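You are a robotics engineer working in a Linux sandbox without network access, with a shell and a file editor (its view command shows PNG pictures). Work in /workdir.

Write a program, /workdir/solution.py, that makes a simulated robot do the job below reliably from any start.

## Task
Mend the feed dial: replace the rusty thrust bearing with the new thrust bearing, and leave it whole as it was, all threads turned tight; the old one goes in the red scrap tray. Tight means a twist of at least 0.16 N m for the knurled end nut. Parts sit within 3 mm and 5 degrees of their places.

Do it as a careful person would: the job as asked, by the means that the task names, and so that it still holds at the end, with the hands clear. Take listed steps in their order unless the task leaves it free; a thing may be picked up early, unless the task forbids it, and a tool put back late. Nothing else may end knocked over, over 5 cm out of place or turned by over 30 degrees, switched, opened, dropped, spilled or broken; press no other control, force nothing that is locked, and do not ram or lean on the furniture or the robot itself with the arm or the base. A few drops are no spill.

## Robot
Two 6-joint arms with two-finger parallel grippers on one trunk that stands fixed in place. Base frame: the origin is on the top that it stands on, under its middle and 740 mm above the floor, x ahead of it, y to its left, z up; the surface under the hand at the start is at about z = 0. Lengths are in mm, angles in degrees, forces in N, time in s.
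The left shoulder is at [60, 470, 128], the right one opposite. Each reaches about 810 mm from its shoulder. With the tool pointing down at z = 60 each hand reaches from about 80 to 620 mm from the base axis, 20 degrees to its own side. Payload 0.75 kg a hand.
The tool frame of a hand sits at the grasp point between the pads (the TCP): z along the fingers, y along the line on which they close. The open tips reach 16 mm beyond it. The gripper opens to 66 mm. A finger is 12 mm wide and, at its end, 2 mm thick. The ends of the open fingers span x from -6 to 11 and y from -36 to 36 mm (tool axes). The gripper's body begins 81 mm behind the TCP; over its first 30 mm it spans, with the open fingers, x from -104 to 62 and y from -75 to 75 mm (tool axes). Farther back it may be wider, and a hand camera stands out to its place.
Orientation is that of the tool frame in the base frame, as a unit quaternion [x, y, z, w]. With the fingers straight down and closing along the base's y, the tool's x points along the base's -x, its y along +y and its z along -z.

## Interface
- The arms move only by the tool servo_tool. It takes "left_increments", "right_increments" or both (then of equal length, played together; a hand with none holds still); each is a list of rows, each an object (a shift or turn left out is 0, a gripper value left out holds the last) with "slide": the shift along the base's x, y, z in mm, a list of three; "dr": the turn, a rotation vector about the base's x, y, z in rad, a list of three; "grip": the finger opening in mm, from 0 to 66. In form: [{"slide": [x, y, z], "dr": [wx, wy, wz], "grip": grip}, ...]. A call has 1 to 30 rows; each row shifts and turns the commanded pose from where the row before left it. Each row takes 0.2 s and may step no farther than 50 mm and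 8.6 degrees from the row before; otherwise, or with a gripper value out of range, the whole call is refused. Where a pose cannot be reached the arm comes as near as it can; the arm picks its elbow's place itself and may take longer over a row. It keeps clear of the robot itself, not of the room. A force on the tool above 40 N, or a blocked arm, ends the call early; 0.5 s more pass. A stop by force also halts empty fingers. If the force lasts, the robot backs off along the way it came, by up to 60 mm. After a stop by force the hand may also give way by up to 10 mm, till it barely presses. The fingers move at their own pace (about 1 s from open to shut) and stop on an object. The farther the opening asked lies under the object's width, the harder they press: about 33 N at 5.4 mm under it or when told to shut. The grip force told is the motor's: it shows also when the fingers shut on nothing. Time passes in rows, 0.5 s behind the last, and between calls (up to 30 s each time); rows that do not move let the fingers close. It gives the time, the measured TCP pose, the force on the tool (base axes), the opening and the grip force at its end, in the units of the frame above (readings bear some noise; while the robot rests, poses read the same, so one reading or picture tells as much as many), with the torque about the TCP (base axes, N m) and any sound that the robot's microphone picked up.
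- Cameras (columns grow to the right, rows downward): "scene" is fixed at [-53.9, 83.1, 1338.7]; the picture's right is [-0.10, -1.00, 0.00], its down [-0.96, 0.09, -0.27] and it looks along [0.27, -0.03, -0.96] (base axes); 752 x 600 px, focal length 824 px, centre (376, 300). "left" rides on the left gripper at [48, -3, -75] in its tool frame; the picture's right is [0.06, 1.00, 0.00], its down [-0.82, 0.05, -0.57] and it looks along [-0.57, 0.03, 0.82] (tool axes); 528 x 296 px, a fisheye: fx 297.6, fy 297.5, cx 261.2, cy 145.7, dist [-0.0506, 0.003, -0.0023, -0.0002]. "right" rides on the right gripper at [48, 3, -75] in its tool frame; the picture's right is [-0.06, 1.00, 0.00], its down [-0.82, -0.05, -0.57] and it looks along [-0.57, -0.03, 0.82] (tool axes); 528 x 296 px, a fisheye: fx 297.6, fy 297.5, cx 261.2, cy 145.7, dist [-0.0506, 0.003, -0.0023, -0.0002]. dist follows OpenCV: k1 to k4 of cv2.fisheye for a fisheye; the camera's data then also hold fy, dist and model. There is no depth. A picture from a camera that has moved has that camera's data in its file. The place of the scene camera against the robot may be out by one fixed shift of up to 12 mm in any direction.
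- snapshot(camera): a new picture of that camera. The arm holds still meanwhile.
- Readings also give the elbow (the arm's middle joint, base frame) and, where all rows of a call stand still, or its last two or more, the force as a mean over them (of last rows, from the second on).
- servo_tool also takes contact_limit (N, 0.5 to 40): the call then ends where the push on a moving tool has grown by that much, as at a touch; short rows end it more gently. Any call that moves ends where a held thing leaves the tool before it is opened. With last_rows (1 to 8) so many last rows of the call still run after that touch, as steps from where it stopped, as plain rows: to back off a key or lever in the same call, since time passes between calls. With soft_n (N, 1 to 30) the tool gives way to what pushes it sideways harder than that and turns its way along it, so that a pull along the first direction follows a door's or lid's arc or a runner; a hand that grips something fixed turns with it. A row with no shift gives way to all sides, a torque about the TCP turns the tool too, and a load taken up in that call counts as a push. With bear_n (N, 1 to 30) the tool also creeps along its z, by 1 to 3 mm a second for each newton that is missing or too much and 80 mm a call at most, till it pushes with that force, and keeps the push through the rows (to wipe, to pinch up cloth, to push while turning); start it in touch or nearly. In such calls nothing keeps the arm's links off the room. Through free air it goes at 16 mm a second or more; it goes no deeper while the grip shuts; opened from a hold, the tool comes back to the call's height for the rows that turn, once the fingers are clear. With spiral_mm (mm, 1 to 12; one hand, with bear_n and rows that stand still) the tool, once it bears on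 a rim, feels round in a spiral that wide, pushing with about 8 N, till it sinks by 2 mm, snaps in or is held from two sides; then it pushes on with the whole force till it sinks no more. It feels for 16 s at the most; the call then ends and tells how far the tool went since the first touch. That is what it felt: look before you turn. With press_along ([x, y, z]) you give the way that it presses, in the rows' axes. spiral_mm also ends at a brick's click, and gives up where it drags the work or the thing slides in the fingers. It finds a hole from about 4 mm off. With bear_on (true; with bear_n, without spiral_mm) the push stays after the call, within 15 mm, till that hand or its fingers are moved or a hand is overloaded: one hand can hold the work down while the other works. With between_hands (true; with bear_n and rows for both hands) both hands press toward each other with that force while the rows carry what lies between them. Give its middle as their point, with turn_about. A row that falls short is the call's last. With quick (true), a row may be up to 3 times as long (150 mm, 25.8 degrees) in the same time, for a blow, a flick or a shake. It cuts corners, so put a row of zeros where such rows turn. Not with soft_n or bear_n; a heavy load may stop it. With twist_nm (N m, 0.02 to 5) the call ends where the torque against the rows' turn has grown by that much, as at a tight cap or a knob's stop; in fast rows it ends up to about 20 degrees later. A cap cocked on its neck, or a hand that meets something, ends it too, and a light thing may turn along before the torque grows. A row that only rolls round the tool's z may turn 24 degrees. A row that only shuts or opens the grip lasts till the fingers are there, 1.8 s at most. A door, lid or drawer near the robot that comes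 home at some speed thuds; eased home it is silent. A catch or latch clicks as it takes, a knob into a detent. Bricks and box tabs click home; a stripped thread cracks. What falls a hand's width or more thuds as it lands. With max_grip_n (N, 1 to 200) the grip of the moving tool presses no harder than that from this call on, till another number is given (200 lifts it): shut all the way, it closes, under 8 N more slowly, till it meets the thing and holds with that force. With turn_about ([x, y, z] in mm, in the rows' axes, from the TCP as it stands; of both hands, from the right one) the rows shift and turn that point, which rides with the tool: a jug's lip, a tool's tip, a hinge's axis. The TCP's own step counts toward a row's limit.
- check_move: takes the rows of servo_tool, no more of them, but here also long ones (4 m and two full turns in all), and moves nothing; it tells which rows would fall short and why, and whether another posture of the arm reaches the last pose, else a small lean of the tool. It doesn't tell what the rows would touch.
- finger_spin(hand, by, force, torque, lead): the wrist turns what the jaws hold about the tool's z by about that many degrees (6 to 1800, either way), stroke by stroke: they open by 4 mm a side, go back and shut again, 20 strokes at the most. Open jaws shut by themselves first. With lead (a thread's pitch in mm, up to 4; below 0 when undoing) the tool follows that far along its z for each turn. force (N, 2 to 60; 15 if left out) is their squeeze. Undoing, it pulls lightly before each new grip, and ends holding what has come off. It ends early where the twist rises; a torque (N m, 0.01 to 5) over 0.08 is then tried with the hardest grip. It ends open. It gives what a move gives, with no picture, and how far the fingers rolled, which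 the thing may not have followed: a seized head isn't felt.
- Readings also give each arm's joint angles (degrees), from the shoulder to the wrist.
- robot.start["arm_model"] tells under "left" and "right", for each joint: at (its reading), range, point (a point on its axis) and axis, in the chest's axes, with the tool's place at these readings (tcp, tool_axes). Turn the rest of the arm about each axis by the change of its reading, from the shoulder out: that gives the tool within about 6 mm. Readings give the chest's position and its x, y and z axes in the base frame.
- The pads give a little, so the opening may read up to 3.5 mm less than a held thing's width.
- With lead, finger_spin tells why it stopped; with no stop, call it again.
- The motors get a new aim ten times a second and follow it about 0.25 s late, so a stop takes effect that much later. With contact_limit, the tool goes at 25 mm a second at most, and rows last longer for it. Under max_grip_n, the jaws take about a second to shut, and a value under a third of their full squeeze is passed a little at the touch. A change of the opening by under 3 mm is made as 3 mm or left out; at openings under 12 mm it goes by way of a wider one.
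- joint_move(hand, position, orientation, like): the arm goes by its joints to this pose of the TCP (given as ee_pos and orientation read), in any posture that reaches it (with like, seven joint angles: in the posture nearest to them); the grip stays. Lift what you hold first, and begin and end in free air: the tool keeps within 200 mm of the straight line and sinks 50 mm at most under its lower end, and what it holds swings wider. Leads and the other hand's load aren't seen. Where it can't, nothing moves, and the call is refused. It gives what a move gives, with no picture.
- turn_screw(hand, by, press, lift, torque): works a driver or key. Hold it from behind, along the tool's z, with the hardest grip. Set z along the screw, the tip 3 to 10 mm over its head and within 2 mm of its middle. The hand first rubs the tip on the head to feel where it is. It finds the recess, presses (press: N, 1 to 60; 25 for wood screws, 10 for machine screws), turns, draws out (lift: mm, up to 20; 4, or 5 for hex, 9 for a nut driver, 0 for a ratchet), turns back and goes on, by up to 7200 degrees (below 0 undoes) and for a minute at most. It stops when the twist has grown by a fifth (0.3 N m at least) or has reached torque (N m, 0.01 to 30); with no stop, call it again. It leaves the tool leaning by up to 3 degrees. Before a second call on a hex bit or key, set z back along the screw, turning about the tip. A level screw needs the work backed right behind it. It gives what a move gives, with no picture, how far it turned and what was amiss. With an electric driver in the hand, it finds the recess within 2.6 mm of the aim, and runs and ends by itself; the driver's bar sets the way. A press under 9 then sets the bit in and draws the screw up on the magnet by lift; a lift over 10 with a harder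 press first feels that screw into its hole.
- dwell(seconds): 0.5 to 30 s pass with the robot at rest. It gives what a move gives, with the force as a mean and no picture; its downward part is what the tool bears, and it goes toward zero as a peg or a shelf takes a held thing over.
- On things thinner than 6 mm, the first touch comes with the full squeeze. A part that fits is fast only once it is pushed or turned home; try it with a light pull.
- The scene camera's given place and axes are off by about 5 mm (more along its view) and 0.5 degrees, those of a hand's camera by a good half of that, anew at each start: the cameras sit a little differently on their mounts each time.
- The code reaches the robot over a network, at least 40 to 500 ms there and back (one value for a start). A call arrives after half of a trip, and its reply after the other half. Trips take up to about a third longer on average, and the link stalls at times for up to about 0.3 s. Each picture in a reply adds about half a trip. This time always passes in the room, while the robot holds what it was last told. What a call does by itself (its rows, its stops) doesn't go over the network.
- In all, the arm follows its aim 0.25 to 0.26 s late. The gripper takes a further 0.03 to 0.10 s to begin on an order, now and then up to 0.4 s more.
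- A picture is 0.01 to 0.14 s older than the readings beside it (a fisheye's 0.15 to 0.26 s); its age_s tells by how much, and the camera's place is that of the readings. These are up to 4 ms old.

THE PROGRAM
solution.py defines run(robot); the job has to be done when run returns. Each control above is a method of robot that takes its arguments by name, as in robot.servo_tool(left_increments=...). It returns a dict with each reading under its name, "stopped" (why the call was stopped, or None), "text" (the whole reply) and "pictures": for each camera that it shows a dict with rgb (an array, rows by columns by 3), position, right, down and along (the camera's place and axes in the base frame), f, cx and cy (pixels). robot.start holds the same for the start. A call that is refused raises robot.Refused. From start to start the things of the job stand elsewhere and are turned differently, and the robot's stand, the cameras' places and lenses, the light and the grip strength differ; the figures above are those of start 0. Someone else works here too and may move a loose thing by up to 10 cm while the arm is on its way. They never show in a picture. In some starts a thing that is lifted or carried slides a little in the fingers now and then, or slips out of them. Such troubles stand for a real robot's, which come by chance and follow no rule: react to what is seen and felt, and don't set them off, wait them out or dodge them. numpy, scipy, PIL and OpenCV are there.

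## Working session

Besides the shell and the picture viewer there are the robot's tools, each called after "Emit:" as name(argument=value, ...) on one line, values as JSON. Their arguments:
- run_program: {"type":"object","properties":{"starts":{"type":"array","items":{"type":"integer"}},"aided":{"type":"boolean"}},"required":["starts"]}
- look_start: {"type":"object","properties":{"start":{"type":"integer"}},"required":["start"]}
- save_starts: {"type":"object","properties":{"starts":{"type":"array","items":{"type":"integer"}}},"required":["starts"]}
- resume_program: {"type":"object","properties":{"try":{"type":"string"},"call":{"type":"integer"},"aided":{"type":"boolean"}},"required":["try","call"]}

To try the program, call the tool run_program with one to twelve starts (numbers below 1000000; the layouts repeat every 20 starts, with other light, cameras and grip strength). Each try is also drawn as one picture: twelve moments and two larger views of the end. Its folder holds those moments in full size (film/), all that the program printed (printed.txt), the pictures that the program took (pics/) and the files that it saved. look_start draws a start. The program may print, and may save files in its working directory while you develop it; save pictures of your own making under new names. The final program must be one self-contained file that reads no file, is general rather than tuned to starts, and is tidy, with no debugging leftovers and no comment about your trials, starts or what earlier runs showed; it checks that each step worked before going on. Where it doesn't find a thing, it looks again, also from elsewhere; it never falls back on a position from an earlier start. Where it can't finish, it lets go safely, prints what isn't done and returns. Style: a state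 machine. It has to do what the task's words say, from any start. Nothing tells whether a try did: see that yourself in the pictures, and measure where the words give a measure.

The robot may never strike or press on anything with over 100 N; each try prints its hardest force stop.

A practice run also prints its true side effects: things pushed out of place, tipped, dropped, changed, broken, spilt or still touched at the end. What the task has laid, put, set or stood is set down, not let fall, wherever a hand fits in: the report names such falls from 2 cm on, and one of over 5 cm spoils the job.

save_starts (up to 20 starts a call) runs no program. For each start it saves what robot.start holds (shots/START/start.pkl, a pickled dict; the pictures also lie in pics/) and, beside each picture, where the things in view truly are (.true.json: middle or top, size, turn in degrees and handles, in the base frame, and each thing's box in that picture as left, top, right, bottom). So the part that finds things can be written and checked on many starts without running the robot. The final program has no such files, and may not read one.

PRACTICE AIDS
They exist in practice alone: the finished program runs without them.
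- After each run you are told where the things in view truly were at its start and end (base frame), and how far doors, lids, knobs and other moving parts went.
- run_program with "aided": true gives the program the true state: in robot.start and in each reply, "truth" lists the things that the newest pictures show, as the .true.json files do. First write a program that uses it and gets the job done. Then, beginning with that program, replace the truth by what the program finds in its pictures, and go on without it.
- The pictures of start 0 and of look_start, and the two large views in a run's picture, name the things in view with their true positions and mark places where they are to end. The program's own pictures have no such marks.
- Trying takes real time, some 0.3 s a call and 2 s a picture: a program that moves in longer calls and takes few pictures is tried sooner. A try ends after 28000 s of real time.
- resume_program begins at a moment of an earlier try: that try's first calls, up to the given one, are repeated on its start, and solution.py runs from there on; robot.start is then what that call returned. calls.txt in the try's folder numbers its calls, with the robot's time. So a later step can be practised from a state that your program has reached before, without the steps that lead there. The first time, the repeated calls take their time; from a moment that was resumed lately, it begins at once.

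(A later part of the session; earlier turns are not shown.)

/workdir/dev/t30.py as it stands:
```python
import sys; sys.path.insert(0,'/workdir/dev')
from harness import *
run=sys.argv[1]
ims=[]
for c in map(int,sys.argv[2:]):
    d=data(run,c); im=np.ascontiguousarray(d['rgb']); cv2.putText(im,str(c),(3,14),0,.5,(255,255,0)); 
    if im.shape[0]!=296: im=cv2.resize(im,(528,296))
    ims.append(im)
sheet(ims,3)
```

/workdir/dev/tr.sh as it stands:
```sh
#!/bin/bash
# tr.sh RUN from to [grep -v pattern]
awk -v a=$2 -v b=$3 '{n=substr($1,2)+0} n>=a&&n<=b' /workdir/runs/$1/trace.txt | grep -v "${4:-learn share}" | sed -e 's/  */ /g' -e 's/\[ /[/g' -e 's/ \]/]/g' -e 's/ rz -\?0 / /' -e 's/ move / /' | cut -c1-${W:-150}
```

Emit:
run_program(starts=[300,301,303,308,309,312,314,316,318,322], aided=true)

```text
start 300: the program ran to its end; ended at 2440 s after 959 calls; force stops 0; side effects: none; picture: runs/050_start300/film.png
truly, at the start (base frame, mm): new thrust bearing middle [262.0, -99.0, 6.0], turned 177.0 degrees; graduated drum middle [370.0, -30.0, 93.0], turned -90.0 degrees; black lock ring middle [370.0, -30.0, 110.0], turned -90.0 degrees; ball crank middle [370.0, -36.0, 143.0], turned -90.0 degrees; knurled end nut middle [370.0, -30.0, 144.0], turned -90.0 degrees; red scrap tray top [402.0, 232.0, 4.0], turned 7.0 degrees; red scrap tray middle [402.0, 232.0, 13.0], turned -173.0 degrees; feed dial leaflet middle [568.0, -98.0, 133.0], turned -103.0 degrees; blue twist drill middle [300.0, 391.0, 30.0], turned -90.0 degrees; bronze reducing sleeve middle [438.0, 391.0, 30.0], turned -90.0 degrees
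truly, at the end (base frame, mm): graduated drum middle [370.0, -30.0, 93.0], turned -90.0 degrees; black lock ring middle [370.0, -30.0, 110.0], turned -91.0 degrees; ball crank middle [410.0, -106.0, 14.0], turned 42.0 degrees; knurled end nut middle [326.0, -172.0, 9.0], turned 174.0 degrees; rusty thrust bearing middle [406.0, 232.0, 10.0], turned -90.0 degrees; red scrap tray top [402.0, 232.0, 4.0], turned 7.0 degrees; red bar stop middle [309.0, 447.0, 30.0], turned -90.0 degrees; blue twist drill middle [300.0, 391.0, 30.0], turned -90.0 degrees; green countersink middle [309.0, 503.0, 30.0], turned -90.0 degrees; yellow center drill middle [311.0, 559.0, 30.0], turned -90.0 degrees; tooling board middle [355.0, 475.0, 15.0], turned -90.0 degrees; bronze reducing sleeve middle [438.0, 447.0, 30.0], turned -90.0 degrees; bronze reducing sleeve middle [438.0, 391.0, 30.0], turned -90.0 degrees; bronze reducing sleeve middle [438.0, 503.0, 30.0], turned -90.0 degrees; bronze reducing sleeve middle [438.0, 559.0, 30.0], turned -90.0 degrees; red scrap tray middle [402.0, 232.0, 13.0], turned -173.0 degrees
due {'crank': 2, np.str_('new bearing'): 1}
PUT_ON: the crank has slipped out of the fingers
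IDENTIFY: the crank is not seen from close by
IDENTIFY: the crank is not seen from close by
IDENTIFY: the crank is not seen from close by
IDENTIFY: the crank is not seen from close by
IDENTIFY: the crank is not seen from close by
PICK_UP: the crank is not seen where it was
calls 959 clock 2440.2 cpu 1245

start 301: the program ran to its end; ended at 3108 s after 1277 calls; force stops 0; side effects: none; picture: runs/050_start301/film.png
truly, at the start (base frame, mm): new thrust bearing middle [191.0, -11.0, 6.0], turned 87.0 degrees; graduated drum middle [370.0, -30.0, 93.0], turned -90.0 degrees; black lock ring middle [370.0, -30.0, 110.0], turned -90.0 degrees; ball crank middle [370.0, -36.0, 143.0], turned -90.0 degrees; knurled end nut middle [370.0, -30.0, 144.0], turned -90.0 degrees; rusty thrust bearing middle [370.0, -30.0, 76.0], turned -90.0 degrees; red scrap tray top [359.0, 223.0, 4.0], turned 84.0 degrees; red scrap tray middle [359.0, 223.0, 13.0], turned -96.0 degrees; feed dial leaflet middle [588.0, -138.0, 133.0], turned -93.0 degrees; blue twist drill middle [300.0, 391.0, 30.0], turned -90.0 degrees; bronze reducing sleeve middle [438.0, 391.0, 30.0], turned -90.0 degrees; red bar stop middle [309.0, 447.0, 30.0], turned -90.0 degrees
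truly, at the end (base frame, mm): graduated drum middle [370.0, -30.0, 93.0], turned -89.0 degrees; black lock ring middle [370.0, -30.0, 110.0], turned -113.0 degrees; ball crank middle [370.0, -36.0, 143.0], turned -91.0 degrees; knurled end nut middle [370.0, -30.0, 144.0], turned 14.0 degrees; rusty thrust bearing middle [356.0, 226.0, 10.0], turned -5.0 degrees; red scrap tray top [359.0, 223.0, 4.0], turned 84.0 degrees; red bar stop middle [309.0, 447.0, 30.0], turned -90.0 degrees; blue twist drill middle [300.0, 391.0, 30.0], turned -90.0 degrees; green countersink middle [309.0, 503.0, 30.0], turned -90.0 degrees; yellow center drill middle [311.0, 559.0, 30.0], turned -90.0 degrees; tooling board middle [355.0, 475.0, 15.0], turned -90.0 degrees; bronze reducing sleeve middle [438.0, 447.0, 30.0], turned -90.0 degrees; red scrap tray middle [359.0, 223.0, 13.0], turned -96.0 degrees
due {'crank': 2, np.str_('lock ring'): 2}
PARK: the drum has slipped out of the fingers
PUT_ON: the lock ring has slipped out of the fingers
PUT_ON: the crank has slipped out of the fingers
IDENTIFY: the crank is not seen from close by
IDENTIFY: the crank is not seen from close by
IDENTIFY: the crank is not seen from close by
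IDENTIFY: the crank is not seen from close by
IDENTIFY: the crank is not seen from close by
PICK_UP: the end nut has slipped out of the fingers
The feed dial has its new bearing, the nut is tight, and the old bearing is in the tray.
calls 1277 clock 3107.7 cpu 1273

start 303: the program ran to its end; ended at 1284 s after 624 calls; force stops 0; side effects: none; picture: runs/050_start303/film.png
truly, at the start (base frame, mm): new thrust bearing middle [378.0, -164.0, 6.0], turned -58.0 degrees; graduated drum middle [370.0, -30.0, 93.0], turned -90.0 degrees; black lock ring middle [370.0, -30.0, 110.0], turned -90.0 degrees; ball crank middle [370.0, -36.0, 143.0], turned -90.0 degrees; knurled end nut middle [370.0, -30.0, 144.0], turned -90.0 degrees; red scrap tray top [340.0, 164.0, 4.0], turned 71.0 degrees; red scrap tray middle [340.0, 164.0, 13.0], turned -109.0 degrees; feed dial leaflet middle [608.0, -132.0, 133.0], turned -88.0 degrees; blue twist drill middle [300.0, 391.0, 30.0], turned -90.0 degrees
truly, at the end (base frame, mm): new thrust bearing middle [378.0, -164.0, 6.0], turned -58.0 degrees; graduated drum middle [305.0, -111.0, 18.0], turned -92.0 degrees; black lock ring middle [308.0, -227.0, 6.0], turned -89.0 degrees; ball crank middle [173.0, -125.0, 27.0], turned -99.0 degrees; knurled end nut middle [246.0, -224.0, 9.0], turned -19.0 degrees; rusty thrust bearing middle [370.0, -30.0, 76.0], turned -90.0 degrees; red scrap tray top [340.0, 164.0, 4.0], turned 71.0 degrees; red bar stop middle [309.0, 447.0, 30.0], turned -90.0 degrees; blue twist drill middle [300.0, 391.0, 30.0], turned -90.0 degrees; green countersink middle [309.0, 503.0, 30.0], turned -90.0 degrees; yellow center drill middle [310.0, 559.0, 30.0],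 turned -90.0 degrees; tooling board middle [355.0, 475.0, 15.0], turned -90.0 degrees; bronze reducing sleeve middle [438.0, 447.0, 30.0], turned -90.0 degrees; bronze reducing sleeve middle [438.0, 391.0, 30.0], turned -90.0 degrees; bronze reducing sleeve middle [438.0, 503.0, 30.0], turned -90.0 degrees; bronze reducing sleeve middle [438.0, 559.0, 30.0], turned -90.0 degrees
due {np.str_('lock ring'): 2, np.str_('drum'): 1}
PARK: the drum has slipped out of the fingers
IDENTIFY: the drum is not seen from close by
IDENTIFY: the drum is not seen from close by
IDENTIFY: the drum is not seen from close by
IDENTIFY: the drum is not seen from close by
IDENTIFY: the drum is not seen from close by
IDENTIFY: the drum is not seen from close by
calls 624 clock 1283.6 cpu 312

start 308: the program ran to its end; ended at 1380 s after 721 calls; force stops 0; side effects: dial bearing old was dropped, not set down; picture: runs/050_start308/film.png
truly, at the start (base frame, mm): new thrust bearing middle [171.0, 119.0, 6.0], turned -171.0 degrees; graduated drum middle [320.0, -80.0, 93.0], turned -90.0 degrees; black lock ring middle [320.0, -80.0, 110.0], turned -90.0 degrees; ball crank middle [320.0, -86.0, 143.0], turned -90.0 degrees; knurled end nut middle [320.0, -80.0, 144.0], turned -90.0 degrees; rusty thrust bearing middle [320.0, -80.0, 76.0], turned -90.0 degrees; red scrap tray top [303.0, 117.0, 4.0], turned 80.0 degrees; red scrap tray middle [303.0, 117.0, 13.0], turned -100.0 degrees; feed dial leaflet middle [536.0, -88.0, 133.0], turned -93.0 degrees; blue twist drill middle [250.0, 341.0, 30.0], turned -90.0 degrees; bronze reducing sleeve middle [388.0, 341.0, 30.0], turned -90.0 degrees; red bar stop middle [259.0, 397.0, 30.0], turned -90.0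 degrees; bronze reducing sleeve middle [388.0, 397.0, 30.0], turned -90.0 degrees
truly, at the end (base frame, mm): new thrust bearing middle [171.0, 119.0, 6.0], turned -171.0 degrees; graduated drum middle [363.0, -259.0, 11.0], turned 30.0 degrees; black lock ring middle [210.0, -185.0, 6.0], turned -30.0 degrees; ball crank middle [262.0, -253.0, 27.0], turned -119.0 degrees; knurled end nut middle [148.0, -137.0, 9.0], turned 140.0 degrees; rusty thrust bearing middle [-5.0, -358.0, 16.0], turned -109.0 degrees; red scrap tray top [303.0, 117.0, 4.0], turned 80.0 degrees; green countersink middle [259.0, 453.0, 30.0], turned -90.0 degrees; red bar stop middle [259.0, 397.0, 30.0], turned -90.0 degrees; yellow center drill middle [261.0, 509.0, 30.0], turned -90.0 degrees; blue twist drill middle [250.0, 341.0, 30.0], turned -90.0 degrees; tooling board middle [305.0, 425.0, 15.0], turned -90.0 degrees; bronze reducing sleeve middle [388.0, 453.0, 30.0], turned -90.0 degrees; bronze reducing sleeve middle [388.0, 397.0, 30.0], turned -90.0 degrees; bronze reducing sleeve middle [388.0, 509.0, 30.0], turned -90.0 degrees; red scrap tray middle [303.0, 117.0, 13.0], turned -100.0 degrees
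due {np.str_('end nut'): 1, np.str_('rusty bearing'): 1}
PARK: the end nut has slipped out of the fingers
PARK: the rusty bearing has slipped out of the fingers
IDENTIFY: the rusty bearing is not seen from close by
IDENTIFY: the rusty bearing is not seen from close by
IDENTIFY: the rusty bearing is not seen from close by
PICK_UP: the fingers do not get round the rusty bearing
PICK_UP: the fingers do not get round the rusty bearing
PICK_UP: the fingers do not get round the rusty bearing
PICK_UP: the fingers do not get round the rusty bearing
PICK_UP: the fingers do not get round the rusty bearing
PICK_UP: the fingers do not get round the rusty bearing
PICK_UP: the fingers do not get round the rusty bearing
PICK_UP: the fingers do not get round the rusty bearing
PICK_UP: the fingers do not get round the rusty bearing
PICK_UP: the fingers do not get round the rusty bearing
PICK_UP: the fingers do not get round the rusty bearing
PICK_UP: the fingers do not get round the rusty bearing
Not done: the new bearing is not on the spindle; the drum is not on the spindle; the lock ring is not on the spindle; the crank is not on the spindle; the end nut is not on the spindle; the rusty bearing is not in the tray; the nut is not known to be tight
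calls 721 clock 1379.7 cpu 232

start 309: the program ran to its end; ended at 1202 s after 745 calls; force stops 0; side effects: none; picture: runs/050_start309/film.png
truly, at the start (base frame, mm): new thrust bearing middle [299.0, -82.0, 6.0], turned 66.0 degrees; graduated drum middle [370.0, -30.0, 93.0], turned -90.0 degrees; black lock ring middle [370.0, -30.0, 110.0], turned -90.0 degrees; ball crank middle [370.0, -36.0, 143.0], turned -90.0 degrees; knurled end nut middle [370.0, -30.0, 144.0], turned -90.0 degrees; red scrap tray top [149.0, 41.0, 4.0], turned -122.0 degrees; red scrap tray middle [149.0, 41.0, 13.0], turned 58.0 degrees; feed dial leaflet middle [582.0, -8.0, 133.0], turned -78.0 degrees; blue twist drill middle [300.0, 391.0, 30.0], turned -90.0 degrees; bronze reducing sleeve middle [438.0, 391.0, 30.0], turned -90.0 degrees
truly, at the end (base frame, mm): new thrust bearing middle [370.0, -30.0, 76.0], turned -143.0 degrees; graduated drum middle [370.0, -30.0, 93.0], turned -90.0 degrees; black lock ring middle [370.0, -30.0, 110.0], turned -90.0 degrees; ball crank middle [370.0, -36.0, 143.0], turned -90.0 degrees; knurled end nut middle [370.0, -30.0, 144.0], turned -1.0 degrees; rusty thrust bearing middle [148.0, 40.0, 10.0], turned -165.0 degrees; red scrap tray top [149.0, 41.0, 4.0], turned -122.0 degrees; red bar stop middle [309.0, 447.0, 30.0], turned -90.0 degrees; blue twist drill middle [300.0, 391.0, 30.0], turned -90.0 degrees; green countersink middle [309.0, 503.0, 30.0], turned -90.0 degrees; yellow center drill middle [310.0, 559.0, 30.0], turned -90.0 degrees; tooling board middle [355.0, 475.0, 15.0], turned -90.0 degrees; bronze reducing sleeve middle [438.0, 447.0, 30.0], turned -90.0 degrees; bronze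 reducing sleeve middle [438.0, 391.0, 30.0], turned -90.0 degrees; bronze reducing sleeve middle [438.0, 503.0, 30.0], turned -90.0 degrees; bronze reducing sleeve middle [438.0, 559.0, 30.0], turned -90.0 degrees
due {'crank': 2, np.str_('lock ring'): 2}
PUT_ON: the lock ring has slipped out of the fingers
PUT_ON: the crank has slipped out of the fingers
The feed dial has its new bearing, the nut is tight, and the old bearing is in the tray.
calls 745 clock 1201.8 cpu 281

start 312: the program ran to its end; ended at 1829 s after 882 calls; force stops 0; side effects: none; picture: runs/050_start312/film.png
truly, at the start (base frame, mm): new thrust bearing middle [320.0, -26.0, 6.0], turned -163.0 degrees; graduated drum middle [370.0, -130.0, 93.0], turned -90.0 degrees; black lock ring middle [370.0, -130.0, 110.0], turned -90.0 degrees; ball crank middle [370.0, -136.0, 143.0], turned -90.0 degrees; knurled end nut middle [370.0, -130.0, 144.0], turned -90.0 degrees; red scrap tray top [406.0, 109.0, 4.0], turned 124.0 degrees; red scrap tray middle [406.0, 109.0, 13.0], turned -56.0 degrees; blue twist drill middle [300.0, 291.0, 30.0], turned -90.0 degrees; bronze reducing sleeve middle [438.0, 291.0, 30.0], turned -90.0 degrees; red bar stop middle [309.0, 347.0, 30.0], turned -90.0 degrees; bronze reducing sleeve middle [438.0, 347.0, 30.0], turned -90.0 degrees; green countersink middle [309.0, 403.0, 30.0], turned -90.0 degrees; tooling board middle [355.0, 375.0, 15.0], turned -90.0 degrees; feed dial leaflet middle [641.0, -186.0, 133.0], turned -97.0 degrees
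truly, at the end (base frame, mm): graduated drum middle [370.0, -130.0, 93.0], turned -90.0 degrees; black lock ring middle [370.0, -130.0, 110.0], turned -53.0 degrees; ball crank middle [370.0, -136.0, 143.0], turned -90.0 degrees; knurled end nut middle [370.0, -130.0, 144.0], turned 1.0 degrees; rusty thrust bearing middle [410.0, 110.0, 10.0], turned 15.0 degrees; red scrap tray top [406.0, 110.0, 4.0], turned 124.0 degrees; green countersink middle [309.0, 403.0, 30.0], turned -90.0 degrees; yellow center drill middle [310.0, 459.0, 30.0], turned -90.0 degrees; red bar stop middle [309.0, 347.0, 30.0], turned -90.0 degrees; blue twist drill middle [300.0, 291.0, 30.0], turned -90.0 degrees; tooling board middle [355.0, 375.0, 15.0], turned -90.0 degrees; bronze reducing sleeve middle [438.0, 459.0, 30.0], turned -90.0 degrees; bronze reducing sleeve middle [438.0, 347.0, 30.0], turned -90.0 degrees; bronze reducing sleeve middle [438.0, 291.0, 30.0], turned -90.0 degrees
due {'crank': 2, np.str_('lock ring'): 2}
PUT_ON: the lock ring has slipped out of the fingers
PUT_ON: the crank has slipped out of the fingers
IDENTIFY: the crank is not seen from close by
The feed dial has its new bearing, the nut is tight, and the old bearing is in the tray.
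calls 882 clock 1829.3 cpu 505

start 314: the program ran to its end; ended at 1492 s after 793 calls; force stops 0; side effects: none; picture: runs/050_start314/film.png
truly, at the start (base frame, mm): new thrust bearing middle [262.0, -106.0, 6.0], turned 51.0 degrees; graduated drum middle [370.0, -130.0, 93.0], turned -90.0 degrees; black lock ring middle [370.0, -130.0, 110.0], turned -90.0 degrees; ball crank middle [370.0, -136.0, 143.0], turned -90.0 degrees; knurled end nut middle [370.0, -130.0, 144.0], turned -90.0 degrees; rusty thrust bearing middle [370.0, -130.0, 76.0], turned -90.0 degrees; red scrap tray top [424.0, 95.0, 4.0], turned -157.0 degrees; yellow center drill middle [310.0, 459.0, 30.0], turned -90.0 degrees; green countersink middle [309.0, 403.0, 30.0], turned -90.0 degrees; red bar stop middle [309.0, 347.0, 30.0], turned -90.0 degrees; bronze reducing sleeve middle [438.0, 459.0, 30.0], turned -90.0 degrees; bronze reducing sleeve middle [438.0, 403.0, 30.0], turned -90.0 degrees; tooling board middle [355.0, 375.0, 15.0], turned -90.0 degrees; blue twist drill middle [300.0, 291.0, 30.0], turned -90.0 degrees; bronze reducing sleeve middle [438.0, 347.0, 30.0], turned -90.0 degrees; bronze reducing sleeve middle [438.0, 291.0, 30.0], turned -90.0 degrees
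truly, at the end (base frame, mm): new thrust bearing middle [370.0, -130.0, 76.0], turned -39.0 degrees; graduated drum middle [370.0, -130.0, 93.0], turned -91.0 degrees; black lock ring middle [370.0, -130.0, 110.0], turned -90.0 degrees; ball crank middle [370.0, -136.0, 143.0], turned -90.0 degrees; knurled end nut middle [370.0, -130.0, 144.0], turned 0.0 degrees; rusty thrust bearing middle [424.0, 97.0, 10.0], turned -88.0 degrees; red scrap tray top [424.0, 95.0, 4.0], turned -157.0 degrees; green countersink middle [309.0, 403.0, 30.0], turned -90.0 degrees; yellow center drill middle [310.0, 459.0, 30.0], turned -90.0 degrees; red bar stop middle [309.0, 347.0, 30.0], turned -90.0 degrees; blue twist drill middle [300.0, 291.0, 30.0], turned -90.0 degrees; tooling board middle [355.0, 375.0, 15.0], turned -90.0 degrees; bronze reducing sleeve middle [438.0, 403.0, 30.0], turned -90.0 degrees; bronze reducing sleeve middle [438.0, 459.0, 30.0], turned -90.0 degrees
due {'crank': 1, np.str_('rusty bearing'): 1}
PARK: the crank has slipped out of the fingers
PARK: the rusty bearing has slipped out of the fingers
PICK_UP: the drum is not seen where it was
The feed dial has its new bearing, the nut is tight, and the old bearing is in the tray.
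calls 793 clock 1492.2 cpu 266

start 316: the program ran to its end; ended at 1424 s after 815 calls; force stops 0; side effects: none; picture: runs/050_start316/film.png
truly, at the start (base frame, mm): new thrust bearing middle [269.0, 3.0, 6.0], turned -60.0 degrees; graduated drum middle [370.0, -30.0, 93.0], turned -90.0 degrees; black lock ring middle [370.0, -30.0, 110.0], turned -90.0 degrees; ball crank middle [370.0, -36.0, 143.0], turned -90.0 degrees; knurled end nut middle [370.0, -30.0, 144.0], turned -90.0 degrees; red scrap tray top [323.0, 147.0, 4.0], turned -110.0 degrees; red scrap tray middle [323.0, 147.0, 13.0], turned 70.0 degrees; feed dial leaflet middle [604.0, 78.0, 133.0], turned -93.0 degrees; blue twist drill middle [300.0, 391.0, 30.0], turned -90.0 degrees; bronze reducing sleeve middle [438.0, 391.0, 30.0], turned -90.0 degrees
truly, at the end (base frame, mm): new thrust bearing middle [370.0, -30.0, 76.0], turned -135.0 degrees; graduated drum middle [370.0, -30.0, 93.0], turned -90.0 degrees; black lock ring middle [370.0, -30.0, 110.0], turned -91.0 degrees; ball crank middle [370.0, -36.0, 143.0], turned -89.0 degrees; knurled end nut middle [370.0, -30.0, 144.0], turned 9.0 degrees; rusty thrust bearing middle [321.0, 149.0, 10.0], turned 21.0 degrees; red scrap tray top [323.0, 147.0, 4.0], turned -110.0 degrees; red bar stop middle [309.0, 447.0, 30.0], turned -90.0 degrees; blue twist drill middle [300.0, 391.0, 30.0], turned -90.0 degrees; green countersink middle [309.0, 503.0, 30.0], turned -90.0 degrees; yellow center drill middle [311.0, 559.0, 30.0], turned -90.0 degrees; tooling board middle [355.0, 475.0, 15.0], turned -90.0 degrees; bronze reducing sleeve middle [438.0, 447.0, 30.0], turned -90.0 degrees; bronze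 reducing sleeve middle [438.0, 391.0, 30.0], turned -90.0 degrees; bronze reducing sleeve middle [438.0, 503.0, 30.0], turned -90.0 degrees; red scrap tray middle [323.0, 147.0, 13.0], turned 70.0 degrees
due {'crank': 2, np.str_('rusty bearing'): 1}
PARK: the drum has slipped out of the fingers
PARK: the rusty bearing has slipped out of the fingers
PUT_ON: the crank has slipped out of the fingers
The feed dial has its new bearing, the nut is tight, and the old bearing is in the tray.
calls 815 clock 1423.5 cpu 186

start 318: the program ran to its end; ended at 1303 s after 789 calls; force stops 0; side effects: dial crank was dropped, not set down; dial bearing old was dropped, not set down; picture: runs/050_start318/film.png
truly, at the start (base frame, mm): new thrust bearing middle [390.0, 82.0, 6.0], turned 93.0 degrees; graduated drum middle [370.0, -30.0, 93.0], turned -90.0 degrees; black lock ring middle [370.0, -30.0, 110.0], turned -90.0 degrees; ball crank middle [370.0, -36.0, 143.0], turned -90.0 degrees; knurled end nut middle [370.0, -30.0, 144.0], turned -90.0 degrees; red scrap tray top [269.0, 125.0, 4.0], turned 40.0 degrees; red scrap tray middle [269.0, 125.0, 13.0], turned -140.0 degrees; feed dial leaflet middle [587.0, -120.0, 133.0], turned -83.0 degrees; blue twist drill middle [300.0, 391.0, 30.0], turned -90.0 degrees; bronze reducing sleeve middle [438.0, 391.0, 30.0], turned -90.0 degrees
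truly, at the end (base frame, mm): 
due {'crank': 1, np.str_('rusty bearing'): 1}
PARK: the crank has slipped out of the fingers
PARK: the rusty bearing has slipped out of the fingers
PARK: the crank has slipped out of the fingers
The feed dial has its new bearing, the nut is tight, and the old bearing is in the tray.
calls 789 clock 1302.5 cpu 245

start 322: the program ran to its end; ended at 1481 s after 829 calls; force stops 0; side effects: none; picture: runs/050_start322/film.png
truly, at the start (base frame, mm): new thrust bearing middle [170.0, -87.0, 6.0], turned -46.0 degrees; graduated drum middle [370.0, -130.0, 93.0], turned -90.0 degrees; black lock ring middle [370.0, -130.0, 110.0], turned -90.0 degrees; ball crank middle [370.0, -136.0, 143.0], turned -90.0 degrees; knurled end nut middle [370.0, -130.0, 144.0], turned -90.0 degrees; rusty thrust bearing middle [370.0, -130.0, 76.0], turned -90.0 degrees; red scrap tray top [388.0, 58.0, 4.0], turned 96.0 degrees; yellow center drill middle [310.0, 459.0, 30.0], turned -90.0 degrees; green countersink middle [309.0, 403.0, 30.0], turned -90.0 degrees; red bar stop middle [309.0, 347.0, 30.0], turned -90.0 degrees; bronze reducing sleeve middle [438.0, 459.0, 30.0], turned -90.0 degrees; bronze reducing sleeve middle [438.0, 403.0, 30.0], turned -90.0 degrees; tooling board middle [355.0, 375.0, 15.0], turned -90.0 degrees; blue twist drill middle [300.0, 291.0, 30.0], turned -90.0 degrees; bronze reducing sleeve middle [438.0, 347.0, 30.0], turned -90.0 degrees; bronze reducing sleeve middle [438.0, 291.0, 30.0], turned -90.0 degrees
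truly, at the end (base frame, mm): graduated drum middle [370.0, -130.0, 93.0], turned -90.0 degrees; black lock ring middle [370.0, -130.0, 110.0], turned -90.0 degrees; ball crank middle [370.0, -136.0, 143.0], turned -90.0 degrees; knurled end nut middle [370.0, -130.0, 144.0], turned 1.0 degrees; rusty thrust bearing middle [385.0, 60.0, 10.0], turned -45.0 degrees; red scrap tray top [388.0, 60.0, 4.0], turned 96.0 degrees; green countersink middle [309.0, 403.0, 30.0], turned -90.0 degrees; yellow center drill middle [310.0, 459.0, 30.0], turned -90.0 degrees; red bar stop middle [309.0, 347.0, 30.0], turned -90.0 degrees; blue twist drill middle [300.0, 291.0, 30.0], turned -90.0 degrees; tooling board middle [355.0, 375.0, 15.0], turned -90.0 degrees; bronze reducing sleeve middle [438.0, 403.0, 30.0], turned -90.0 degrees; bronze reducing sleeve middle [438.0, 347.0, 30.0], turned -90.0 degrees; bronze reducing sleeve middle [438.0, 291.0, 30.0], turned -90.0 degrees
due {'crank': 2, np.str_('new bearing'): 1}
PUT_ON: the new bearing has slipped out of the fingers
PICK_UP: the crank is not seen where it was
PUT_ON: the crank has slipped out of the fingers
The feed dial has its new bearing, the nut is tight, and the old bearing is in the tray.
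calls 829 clock 1481.3 cpu 370
```

```bash
cd /workdir; for r in 300 301; do echo == $r; grep -E "DROP|==== (ID|PICK_UP crank)|close crank|!!!!" runs/050_start$r/trace.txt | awk '/DROP crank/{f=1} f' | cut -c1-130 | head -42; done; echo == 303;  grep -E "DROP|==== (ID)|close |!!!!" runs/050_start303/trace.txt | cut -c1-130 | head -20; echo == 318; grep -E "DROP|==== .* crank|close crank|!!!!" runs/050_start318/trace.txt | cut -c1-130 | head -40
```

```text
== 300
#525    DROP crank row 10 [282.8  -95.76 194.99]
#526 !!!! Setback('the crank has slipped out of the fingers')
#571 ==== IDENTIFY crank t 863.4
#574    close crank False TABLE pitch 0 [ 325.71 -179.21    0.  ] -0 ([410.0, -106.0, 14.0], 42.0, 90)
#577    close crank False TABLE pitch 0 [ 325.71 -179.21    0.  ] -0 ([410.0, -106.0, 14.0], 42.0, 90)
#580    close crank False TABLE pitch 0 [ 325.71 -179.21    0.  ] -0 ([410.0, -106.0, 14.0], 42.0, 90)
#583    close crank False TABLE pitch 0 [ 325.71 -179.21    0.  ] -0 ([410.0, -106.0, 14.0], 42.0, 90)
#583 !!!! Setback('the crank is not seen from close by')
#636 ==== IDENTIFY crank t 1152.5
#639    close crank False TABLE pitch 0 [ 404.94 -145.86    0.  ] -0 ([410.0, -106.0, 14.0], 42.0, 90)
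#642    close crank True TABLE pitch 90 [ 424.3  -129.24   14.8 ] 133 ([410.0, -106.0, 14.0], 42.0, 90)
#645    close crank True TABLE pitch -90 [497.38 -70.03  14.8 ] -50 ([410.0, -106.0, 14.0], 42.0, 90)
#648    close crank False TABLE pitch -90 [497.38 -70.03  14.8 ] -50 ([410.0, -106.0, 14.0], 42.0, 90)
#648 !!!! Setback('the crank is not seen from close by')
#701 ==== IDENTIFY crank t 1399.5
#704    close crank False TABLE pitch 0 [366.25 169.68   0.  ] -0 ([410.0, -106.0, 14.0], 42.0, 90)
#707    close crank False TABLE pitch 0 [366.25 169.68   0.  ] -0 ([410.0, -106.0, 14.0], 42.0, 90)
#710    close crank False TABLE pitch 0 [366.25 169.68   0.  ] -0 ([410.0, -106.0, 14.0], 42.0, 90)
#713    close crank False TABLE pitch 0 [366.25 169.68   0.  ] -0 ([410.0, -106.0, 14.0], 42.0, 90)
#713 !!!! Setback('the crank is not seen from close by')
#768 ==== IDENTIFY crank t 1690.0
#771    close crank False TABLE pitch 0 [ 328.75 -177.94    0.  ] -0 ([410.0, -106.0, 14.0], 42.0, 90)
#774    close crank False TABLE pitch 0 [ 328.75 -177.94    0.  ] -0 ([410.0, -106.0, 14.0], 42.0, 90)
#777    close crank False TABLE pitch 0 [ 328.75 -177.94    0.  ] -0 ([410.0, -106.0, 14.0], 42.0, 90)
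#780    close crank False TABLE pitch 0 [ 328.75 -177.94    0.  ] -0 ([410.0, -106.0, 14.0], 42.0, 90)
#780 !!!! Setback('the crank is not seen from close by')
#833 ==== IDENTIFY crank t 1976.2
#836    close crank False TABLE pitch 0 [402.19 180.52   0.  ] -0 ([410.0, -106.0, 14.0], 42.0, 90)
#839    close crank False TABLE pitch 0 [402.19 180.52   0.  ] -0 ([410.0, -106.0, 14.0], 42.0, 90)
#842    close crank False TABLE pitch 0 [402.19 180.52   0.  ] -0 ([410.0, -106.0, 14.0], 42.0, 90)
#845    close crank False TABLE pitch 0 [402.19 180.52   0.  ] -0 ([410.0, -106.0, 14.0], 42.0, 90)
#845 !!!! Setback('the crank is not seen from close by')
#900 ==== IDENTIFY crank t 2267.2
#903    close crank True TABLE pitch 90 [ 419.47 -132.07   14.8 ] 132 ([410.0, -106.0, 14.0], 42.0, 90)
#906    close crank True TABLE pitch -90 [494.19 -68.43  14.8 ] -49 ([410.0, -106.0, 14.0], 42.0, 90)
#909    close crank True TABLE pitch -90 [496.3  -69.76  14.8 ] -50 ([410.0, -106.0, 14.0], 42.0, 90)
#909 ==== PICK_UP crank t 2319.0
#913 !!!! Setback('the crank is not seen where it was')
#959 ==== IDENTIFY crank t 2440.2
== 301
#612    DROP crank row 3 [ 356.34 -208.71  153.13]
#613 !!!! Setback('the crank has slipped out of the fingers')
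#622 ==== IDENTIFY crank t 986.2
#625    close crank False TABLE pitch 0 [ 327.34 -128.24    0.  ] -0 ([443.0, -264.0, 14.0], -71.0, 90)
#628    close crank False TABLE pitch 0 [ 327.34 -128.24    0.  ] -0 ([443.0, -264.0, 14.0], -71.0, 90)
#631    close crank False TABLE pitch 0 [ 327.34 -128.24    0.  ] -0 ([443.0, -264.0, 14.0], -71.0, 90)
#634    close crank False TABLE pitch 0 [ 327.34 -128.24    0.  ] -0 ([443.0, -264.0, 14.0], -71.0, 90)
#634 !!!! Setback('the crank is not seen from close by')
#688 ==== IDENTIFY crank t 1291.1
#691    close crank False TABLE pitch 0 [ 285.41 -135.85    0.  ] -0 ([443.0, -264.0, 14.0], -71.0, 90)
#694    close crank False TABLE pitch 0 [ 285.41 -135.85    0.  ] -0 ([443.0, -264.0, 14.0], -71.0, 90)
#697    close crank False TABLE pitch 0 [ 285.41 -135.85    0.  ] -0 ([443.0, -264.0, 14.0], -71.0, 90)
#700    close crank False TABLE pitch 0 [ 285.41 -135.85    0.  ] -0 ([443.0, -264.0, 14.0], -71.0, 90)
#700 !!!! Setback('the crank is not seen from close by')
#753 ==== IDENTIFY crank t 1586.1
#756    close crank False TABLE pitch 0 [302.38 -34.93   0.  ] -0 ([443.0, -264.0, 14.0], -71.0, 90)
#759    close crank False TABLE pitch 0 [302.38 -34.93   0.  ] -0 ([443.0, -264.0, 14.0], -71.0, 90)
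#762    close crank False TABLE pitch 0 [302.38 -34.93   0.  ] -0 ([443.0, -264.0, 14.0], -71.0, 90)
#765    close crank False TABLE pitch 0 [302.38 -34.93   0.  ] -0 ([443.0, -264.0, 14.0], -71.0, 90)
#765 !!!! Setback('the crank is not seen from close by')
#820 ==== IDENTIFY crank t 1881.8
#823    close crank False TABLE pitch 0 [ 323.37 -127.52    0.  ] -0 ([443.0, -264.0, 14.0], -71.0, 90)
#826    close crank False TABLE pitch 0 [ 323.37 -127.52    0.  ] -0 ([443.0, -264.0, 14.0], -71.0, 90)
#829    close crank False TABLE pitch 0 [ 323.37 -127.52    0.  ] -0 ([443.0, -264.0, 14.0], -71.0, 90)
#832    close crank False TABLE pitch 0 [ 323.37 -127.52    0.  ] -0 ([443.0, -264.0, 14.0], -71.0, 90)
#832 !!!! Setback('the crank is not seen from close by')
#885 ==== IDENTIFY crank t 2171.8
#888    close crank False TABLE pitch 0 [ 285.41 -135.85    0.  ] -0 ([443.0, -264.0, 14.0], -71.0, 90)
#891    close crank False TABLE pitch 0 [ 285.41 -135.85    0.  ] -0 ([443.0, -264.0, 14.0], -71.0, 90)
#894    close crank False TABLE pitch 0 [ 285.41 -135.85    0.  ] -0 ([443.0, -264.0, 14.0], -71.0, 90)
#897    close crank False TABLE pitch 0 [ 285.41 -135.85    0.  ] -0 ([443.0, -264.0, 14.0], -71.0, 90)
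#897 !!!! Setback('the crank is not seen from close by')
#951 ==== IDENTIFY crank t 2462.1
#954    close crank True TABLE pitch -90 [ 459.03 -251.52   14.8 ] 18 ([443.0, -264.0, 14.0], -71.0, 90)
#957    close crank True TABLE pitch -90 [ 460.04 -250.83   14.8 ] 17 ([443.0, -264.0, 14.0], -71.0, 90)
#957 ==== PICK_UP crank t 2493.7
#990 ==== IDENTIFY crank t 2560.7
#994    close crank True TABLE pitch -90 [ 357.75 -206.8    14.8 ] -20 ([337.0, -201.0, 14.0], -109.0, 90)
#997    close crank True TABLE pitch -90 [ 357.24 -205.78   14.8 ] -19 ([337.0, -201.0, 14.0], -109.0, 90)
#997 ==== PICK_UP crank t 2597.5
#1026 ==== IDENTIFY crank t 2665.6
#1030    close crank True TABLE pitch 0 [ 393.43 -188.72    0.  ] -154 ([400.0, -180.0, 27.0], 118.0, 0)
== 303
#17 ==== IDENTIFY new bearing t 49.5
#20    close new bearing True TABLE pitch 0 [ 376.6  -165.98    0.  ] -0 ([378.0, -164.0, 6.0], -58.0, 0)
#23    close new bearing True TABLE pitch 0 [ 375.7  -166.11    0.  ] -0 ([378.0, -164.0, 6.0], -58.0, 0)
#237    DROP drum row 5 [ 298.19 -122.1   212.51]
#238 !!!! Setback('the drum has slipped out of the fingers')
#241 ==== IDENTIFY drum t 387.9
#244    close drum True TABLE pitch 90 [ 299.89 -119.9    27.85] 61 ([305.0, -111.0, 18.0], -92.0, 15)
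#247    close drum False TABLE pitch 90 [ 299.89 -119.9    27.85] 61 ([305.0, -111.0, 18.0], -92.0, 15)
#250    close drum False TABLE pitch 90 [ 299.89 -119.9    27.85] 61 ([305.0, -111.0, 18.0], -92.0, 15)
#253    close drum False TABLE pitch 90 [ 299.89 -119.9    27.85] 61 ([305.0, -111.0, 18.0], -92.0, 15)
#253 !!!! Setback('the drum is not seen from close by')
#280 ==== IDENTIFY drum t 490.1
#283    close drum False TABLE pitch 0 [ 246.96 -223.99    0.  ] -0 ([305.0, -111.0, 18.0], -92.0, 15)
#286    close drum False TABLE pitch 0 [ 246.96 -223.99    0.  ] -0 ([305.0, -111.0, 18.0], -92.0, 15)
#289    close drum False TABLE pitch 0 [ 246.96 -223.99    0.  ] -0 ([305.0, -111.0, 18.0], -92.0, 15)
#292    close drum False TABLE pitch 0 [ 246.96 -223.99    0.  ] -0 ([305.0, -111.0, 18.0], -92.0, 15)
#292 !!!! Setback('the drum is not seen from close by')
#356 ==== IDENTIFY drum t 660.7
#359    close drum True TABLE pitch 90 [ 309.22 -104.23   27.85] -111 ([305.0, -111.0, 18.0], -92.0, 15)
#362    close drum True TABLE pitch 90 [ 315.09 -107.01   27.85] -156 ([305.0, -111.0, 18.0], -92.0, 15)
== 318
#145 ==== PULL_OFF crank t 248.8
#164 ==== PARK crank t 271.6
#164    DROP crank row 7 [ 362.8  -184.16  212.03]
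#165 !!!! Setback('the crank has slipped out of the fingers')
#165 ==== RECOVER crank t 274.4
#165 ==== SEARCH crank t 274.4
#200 ==== IDENTIFY crank t 360.3
#203    close crank True TABLE pitch 90 [ 456.51 -269.06   14.8 ] 102 ([459.0, -240.0, 14.0], 13.0, 90)
#206    close crank True TABLE pitch 90 [ 460.63 -270.78   14.8 ] 103 ([459.0, -240.0, 14.0], 13.0, 90)
#315    DROP rusty bearing row 3 [308.44 -36.51 213.93]
#316 !!!! Setback('the rusty bearing has slipped out of the fingers')
#565 ==== PICK_UP crank t 913.3
#587 ==== PARK crank t 944.3
#588 !!!! Setback('the crank has slipped out of the fingers')
#588 ==== RECOVER crank t 950.9
#588 ==== SEARCH crank t 950.9
#592 ==== IDENTIFY crank t 955.9
#595    close crank True TABLE pitch 0 [ 440.98 -305.45    0.  ] -169 None
#598    close crank True TABLE pitch 0 [ 440.84 -306.49    0.  ] -169 None
#598 ==== PICK_UP crank t 990.4
#611 ==== PUT_ON crank t 1028.0
```

```bash
cd /workdir && W=200 dev/tr.sh 050_start318 578 592; grep -E "leads crank|on table end nut" runs/050_start301/trace.txt | cut -c1-150 | head -16; grep -E "leads crank|on table end nut" runs/050_start300/trace.txt | cut -c1-150 | head -14
python dev/t30.py 050_start300 639 642 645; cp pics/a.png pics/b.png;  python dev/t30.py 050_start303 244 247 250; python - <<'E'
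import cv2,numpy as np
cv2.imwrite('/workdir/pics/c.png',np.vstack([cv2.imread('/workdir/pics/b.png'),cv2.imread('/workdir/pics/a.png')]))
E
```

```text
#578 r settle 2 [-1.4 0.2 -4.] -> [495.7 -193.2 36.5] yaw -75 lean 46.0 F [8.0, 8.4, -1.8] tw 0.11 w 30.1 
#579 on table crank True pitch 90 [461.89 -265.37 14.8] 105.4 None
#580 r creep 5 [2.1 -13.9 -13.7] -> [492.6 -198.9 23.1] yaw -75 lean 46.1 F [12.4, 15.9, -1.0] tw -0.02 w 30.1 
#581 r creep 3 [4.7 -7.5 -1.1] -> [497.2 -208.1 19.6] yaw -75 lean 46.1 F [13.6, 15.1, -2.2] tw 0.09 w 30.1 
#582 r settle 2 [0.8 2.1 4.2] -> [499.7 -211.6 21.6] yaw -75 lean 46.0 F [-3.7, -2.5, -2.9] tw -0.26 w 30.1 
#583 r settle 2 [-4.2 3.3 -10.9] -> [500.1 -209.2 22.6] yaw -75 lean 45.8 F [4.3, 4.2, 3.7] tw 0.12 w 30.1 
#584 r settle 2 [-2.2 2.2 -0.5] -> [497. -205.7 22.7] yaw -75 lean 45.9 F [-5.2, -4.9, 2.1] tw -0.13 w 30.1 
#585 on table crank True pitch 90 [461.94 -265.4 14.8] 106.3 None
#586 r grip seize 1 [0 0 0] -> [496.9 -205.6 22.8] yaw -75 lean 45.9 F [3.8, 3.9, 2.6] tw 0.10 w 13.6 
#587 r pick_up 3 [0.9 1.1 41.1] -> [495. -207.7 43.2] yaw -74 lean 46.2 F [4.6, 3.6, -8.3] tw -0.15 w 13.3 
#587 ==== PARK crank t 944.3
#588 note stopped in row 25 (right hand): the held thing left the tool; the commanded pose is now the measured one ['heard: thud', 'stopped in row 25 (right hand): the held thing left the tool; the co
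#588 !!!! Setback('the crank has slipped out of the fingers')
#588 ==== RECOVER crank t 950.9
#588 ==== SEARCH crank t 950.9
#589 r travel 8 [3.8 -74.2 78.8] rz -7 -> [392.7 -297.7 289.5] yaw 38 lean 0.3 F [2.7, 1.2, -4.7] tw 0.03 w 0.0 
#590 r travel 1 [-2. 0.2 -2.1] rz 1 -> [391.6 -296.6 290.8] yaw 39 lean 0.5 F [11.8, 6.8, 5.4] tw 0.05 w 0.0 
#591 r grip look_from 1 [0 0 0] -> [391.7 -296.7 290.8] yaw 39 lean 0.3 F [4.5, 2.9, 4.6] tw 0.05 w 66.1 
#592 leads crank [(62, [442.0, -305.0]), (99, [442.0, -302.0])] None
#592 ==== IDENTIFY crank t 955.9
#170    on table end nut True pitch 0 [ 266.02 -126.2     0.  ] -145.9 ([273.0, -125.0, 9.0], 74.0, 0)
#619    leads crank [] ([443.0, -264.0, 14.0], -71.0, 90)
#622    leads crank [(136, [327.0, -128.0]), (152, [285.0, -136.0])] ([443.0, -264.0, 14.0], -71.0, 90)
#656    leads crank [] ([443.0, -264.0, 14.0], -71.0, 90)
#659    leads crank [(152, [285.0, -136.0]), (230, [302.0, -37.0]), (287, [323.0, -129.0])] ([443.0, -264.0, 14.0], -71.0, 90)
#662    leads crank [(475, [371.0, 216.0]), (740, [726.0, 374.0])] ([443.0, -264.0, 14.0], -71.0, 90)
#665    leads crank [] ([443.0, -264.0, 14.0], -71.0, 90)
#668    leads crank [(408, [331.0, 149.0]), (453, [401.0, 192.0]), (472, [378.0, 213.0])] ([443.0, -264.0, 14.0], -71.0, 90)
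#671    leads crank [] ([443.0, -264.0, 14.0], -71.0, 90)
#677    leads crank [] ([443.0, -264.0, 14.0], -71.0, 90)
#680    leads crank [] ([443.0, -264.0, 14.0], -71.0, 90)
#683    leads crank [(485, [376.0, 226.0])] ([443.0, -264.0, 14.0], -71.0, 90)
#686    leads crank [] ([443.0, -264.0, 14.0], -71.0, 90)
#722    leads crank [] ([443.0, -264.0, 14.0], -71.0, 90)
#725    leads crank [(232, [302.0, -35.0]), (286, [324.0, -129.0]), (302, [285.0, -136.0])] ([443.0, -264.0, 14.0], -71.0, 90)
#728    leads crank [(475, [371.0, 216.0]), (742, [727.0, 376.0])] ([443.0, -264.0, 14.0], -71.0, 90)
#143    on table end nut True pitch 0 [ 325.12 -156.53    0.  ] -4.7 ([326.0, -158.0, 9.0], -145.0, 0)
#539    leads crank [(448, [415.0, 307.0]), (703, [727.0, 419.0])] ([410.0, -106.0, 14.0], 42.0, 90)
#542    leads crank [(161, [326.0, -179.0]), (345, [398.0, 205.0])] ([410.0, -106.0, 14.0], 42.0, 90)
#545    leads crank [(161, [329.0, -179.0]), (421, [482.0, 250.0]), (672, [727.0, 377.0])] ([410.0, -106.0, 14.0], 42.0, 90)
#548    leads crank [(193, [416.0, -116.0])] ([410.0, -106.0, 14.0], 42.0, 90)
#551    leads crank [(162, [327.0, -180.0]), (301, [372.0, 168.0]), (340, [442.0, 179.0])] ([410.0, -106.0, 14.0], 42.0, 90)
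#554    leads crank [(162, [326.0, -180.0])] ([410.0, -106.0, 14.0], 42.0, 90)
#560    leads crank [(178, [402.0, -145.0])] ([410.0, -106.0, 14.0], 42.0, 90)
#563    leads crank [] ([410.0, -106.0, 14.0], 42.0, 90)
#566    leads crank [(168, [313.0, -189.0])] ([410.0, -106.0, 14.0], 42.0, 90)
#569    leads crank [(322, [396.0, 181.0]), (345, [399.0, 204.0])] ([410.0, -106.0, 14.0], 42.0, 90)
#605    leads crank [(449, [412.0, 309.0]), (703, [728.0, 420.0])] ([410.0, -106.0, 14.0], 42.0, 90)
#608    leads crank [(311, [327.0, -180.0]), (345, [398.0, 205.0])] ([410.0, -106.0, 14.0], 42.0, 90)
#611    leads crank [(311, [328.0, -180.0]), (668, [725.0, 374.0])] ([410.0, -106.0, 14.0], 42.0, 90)
```

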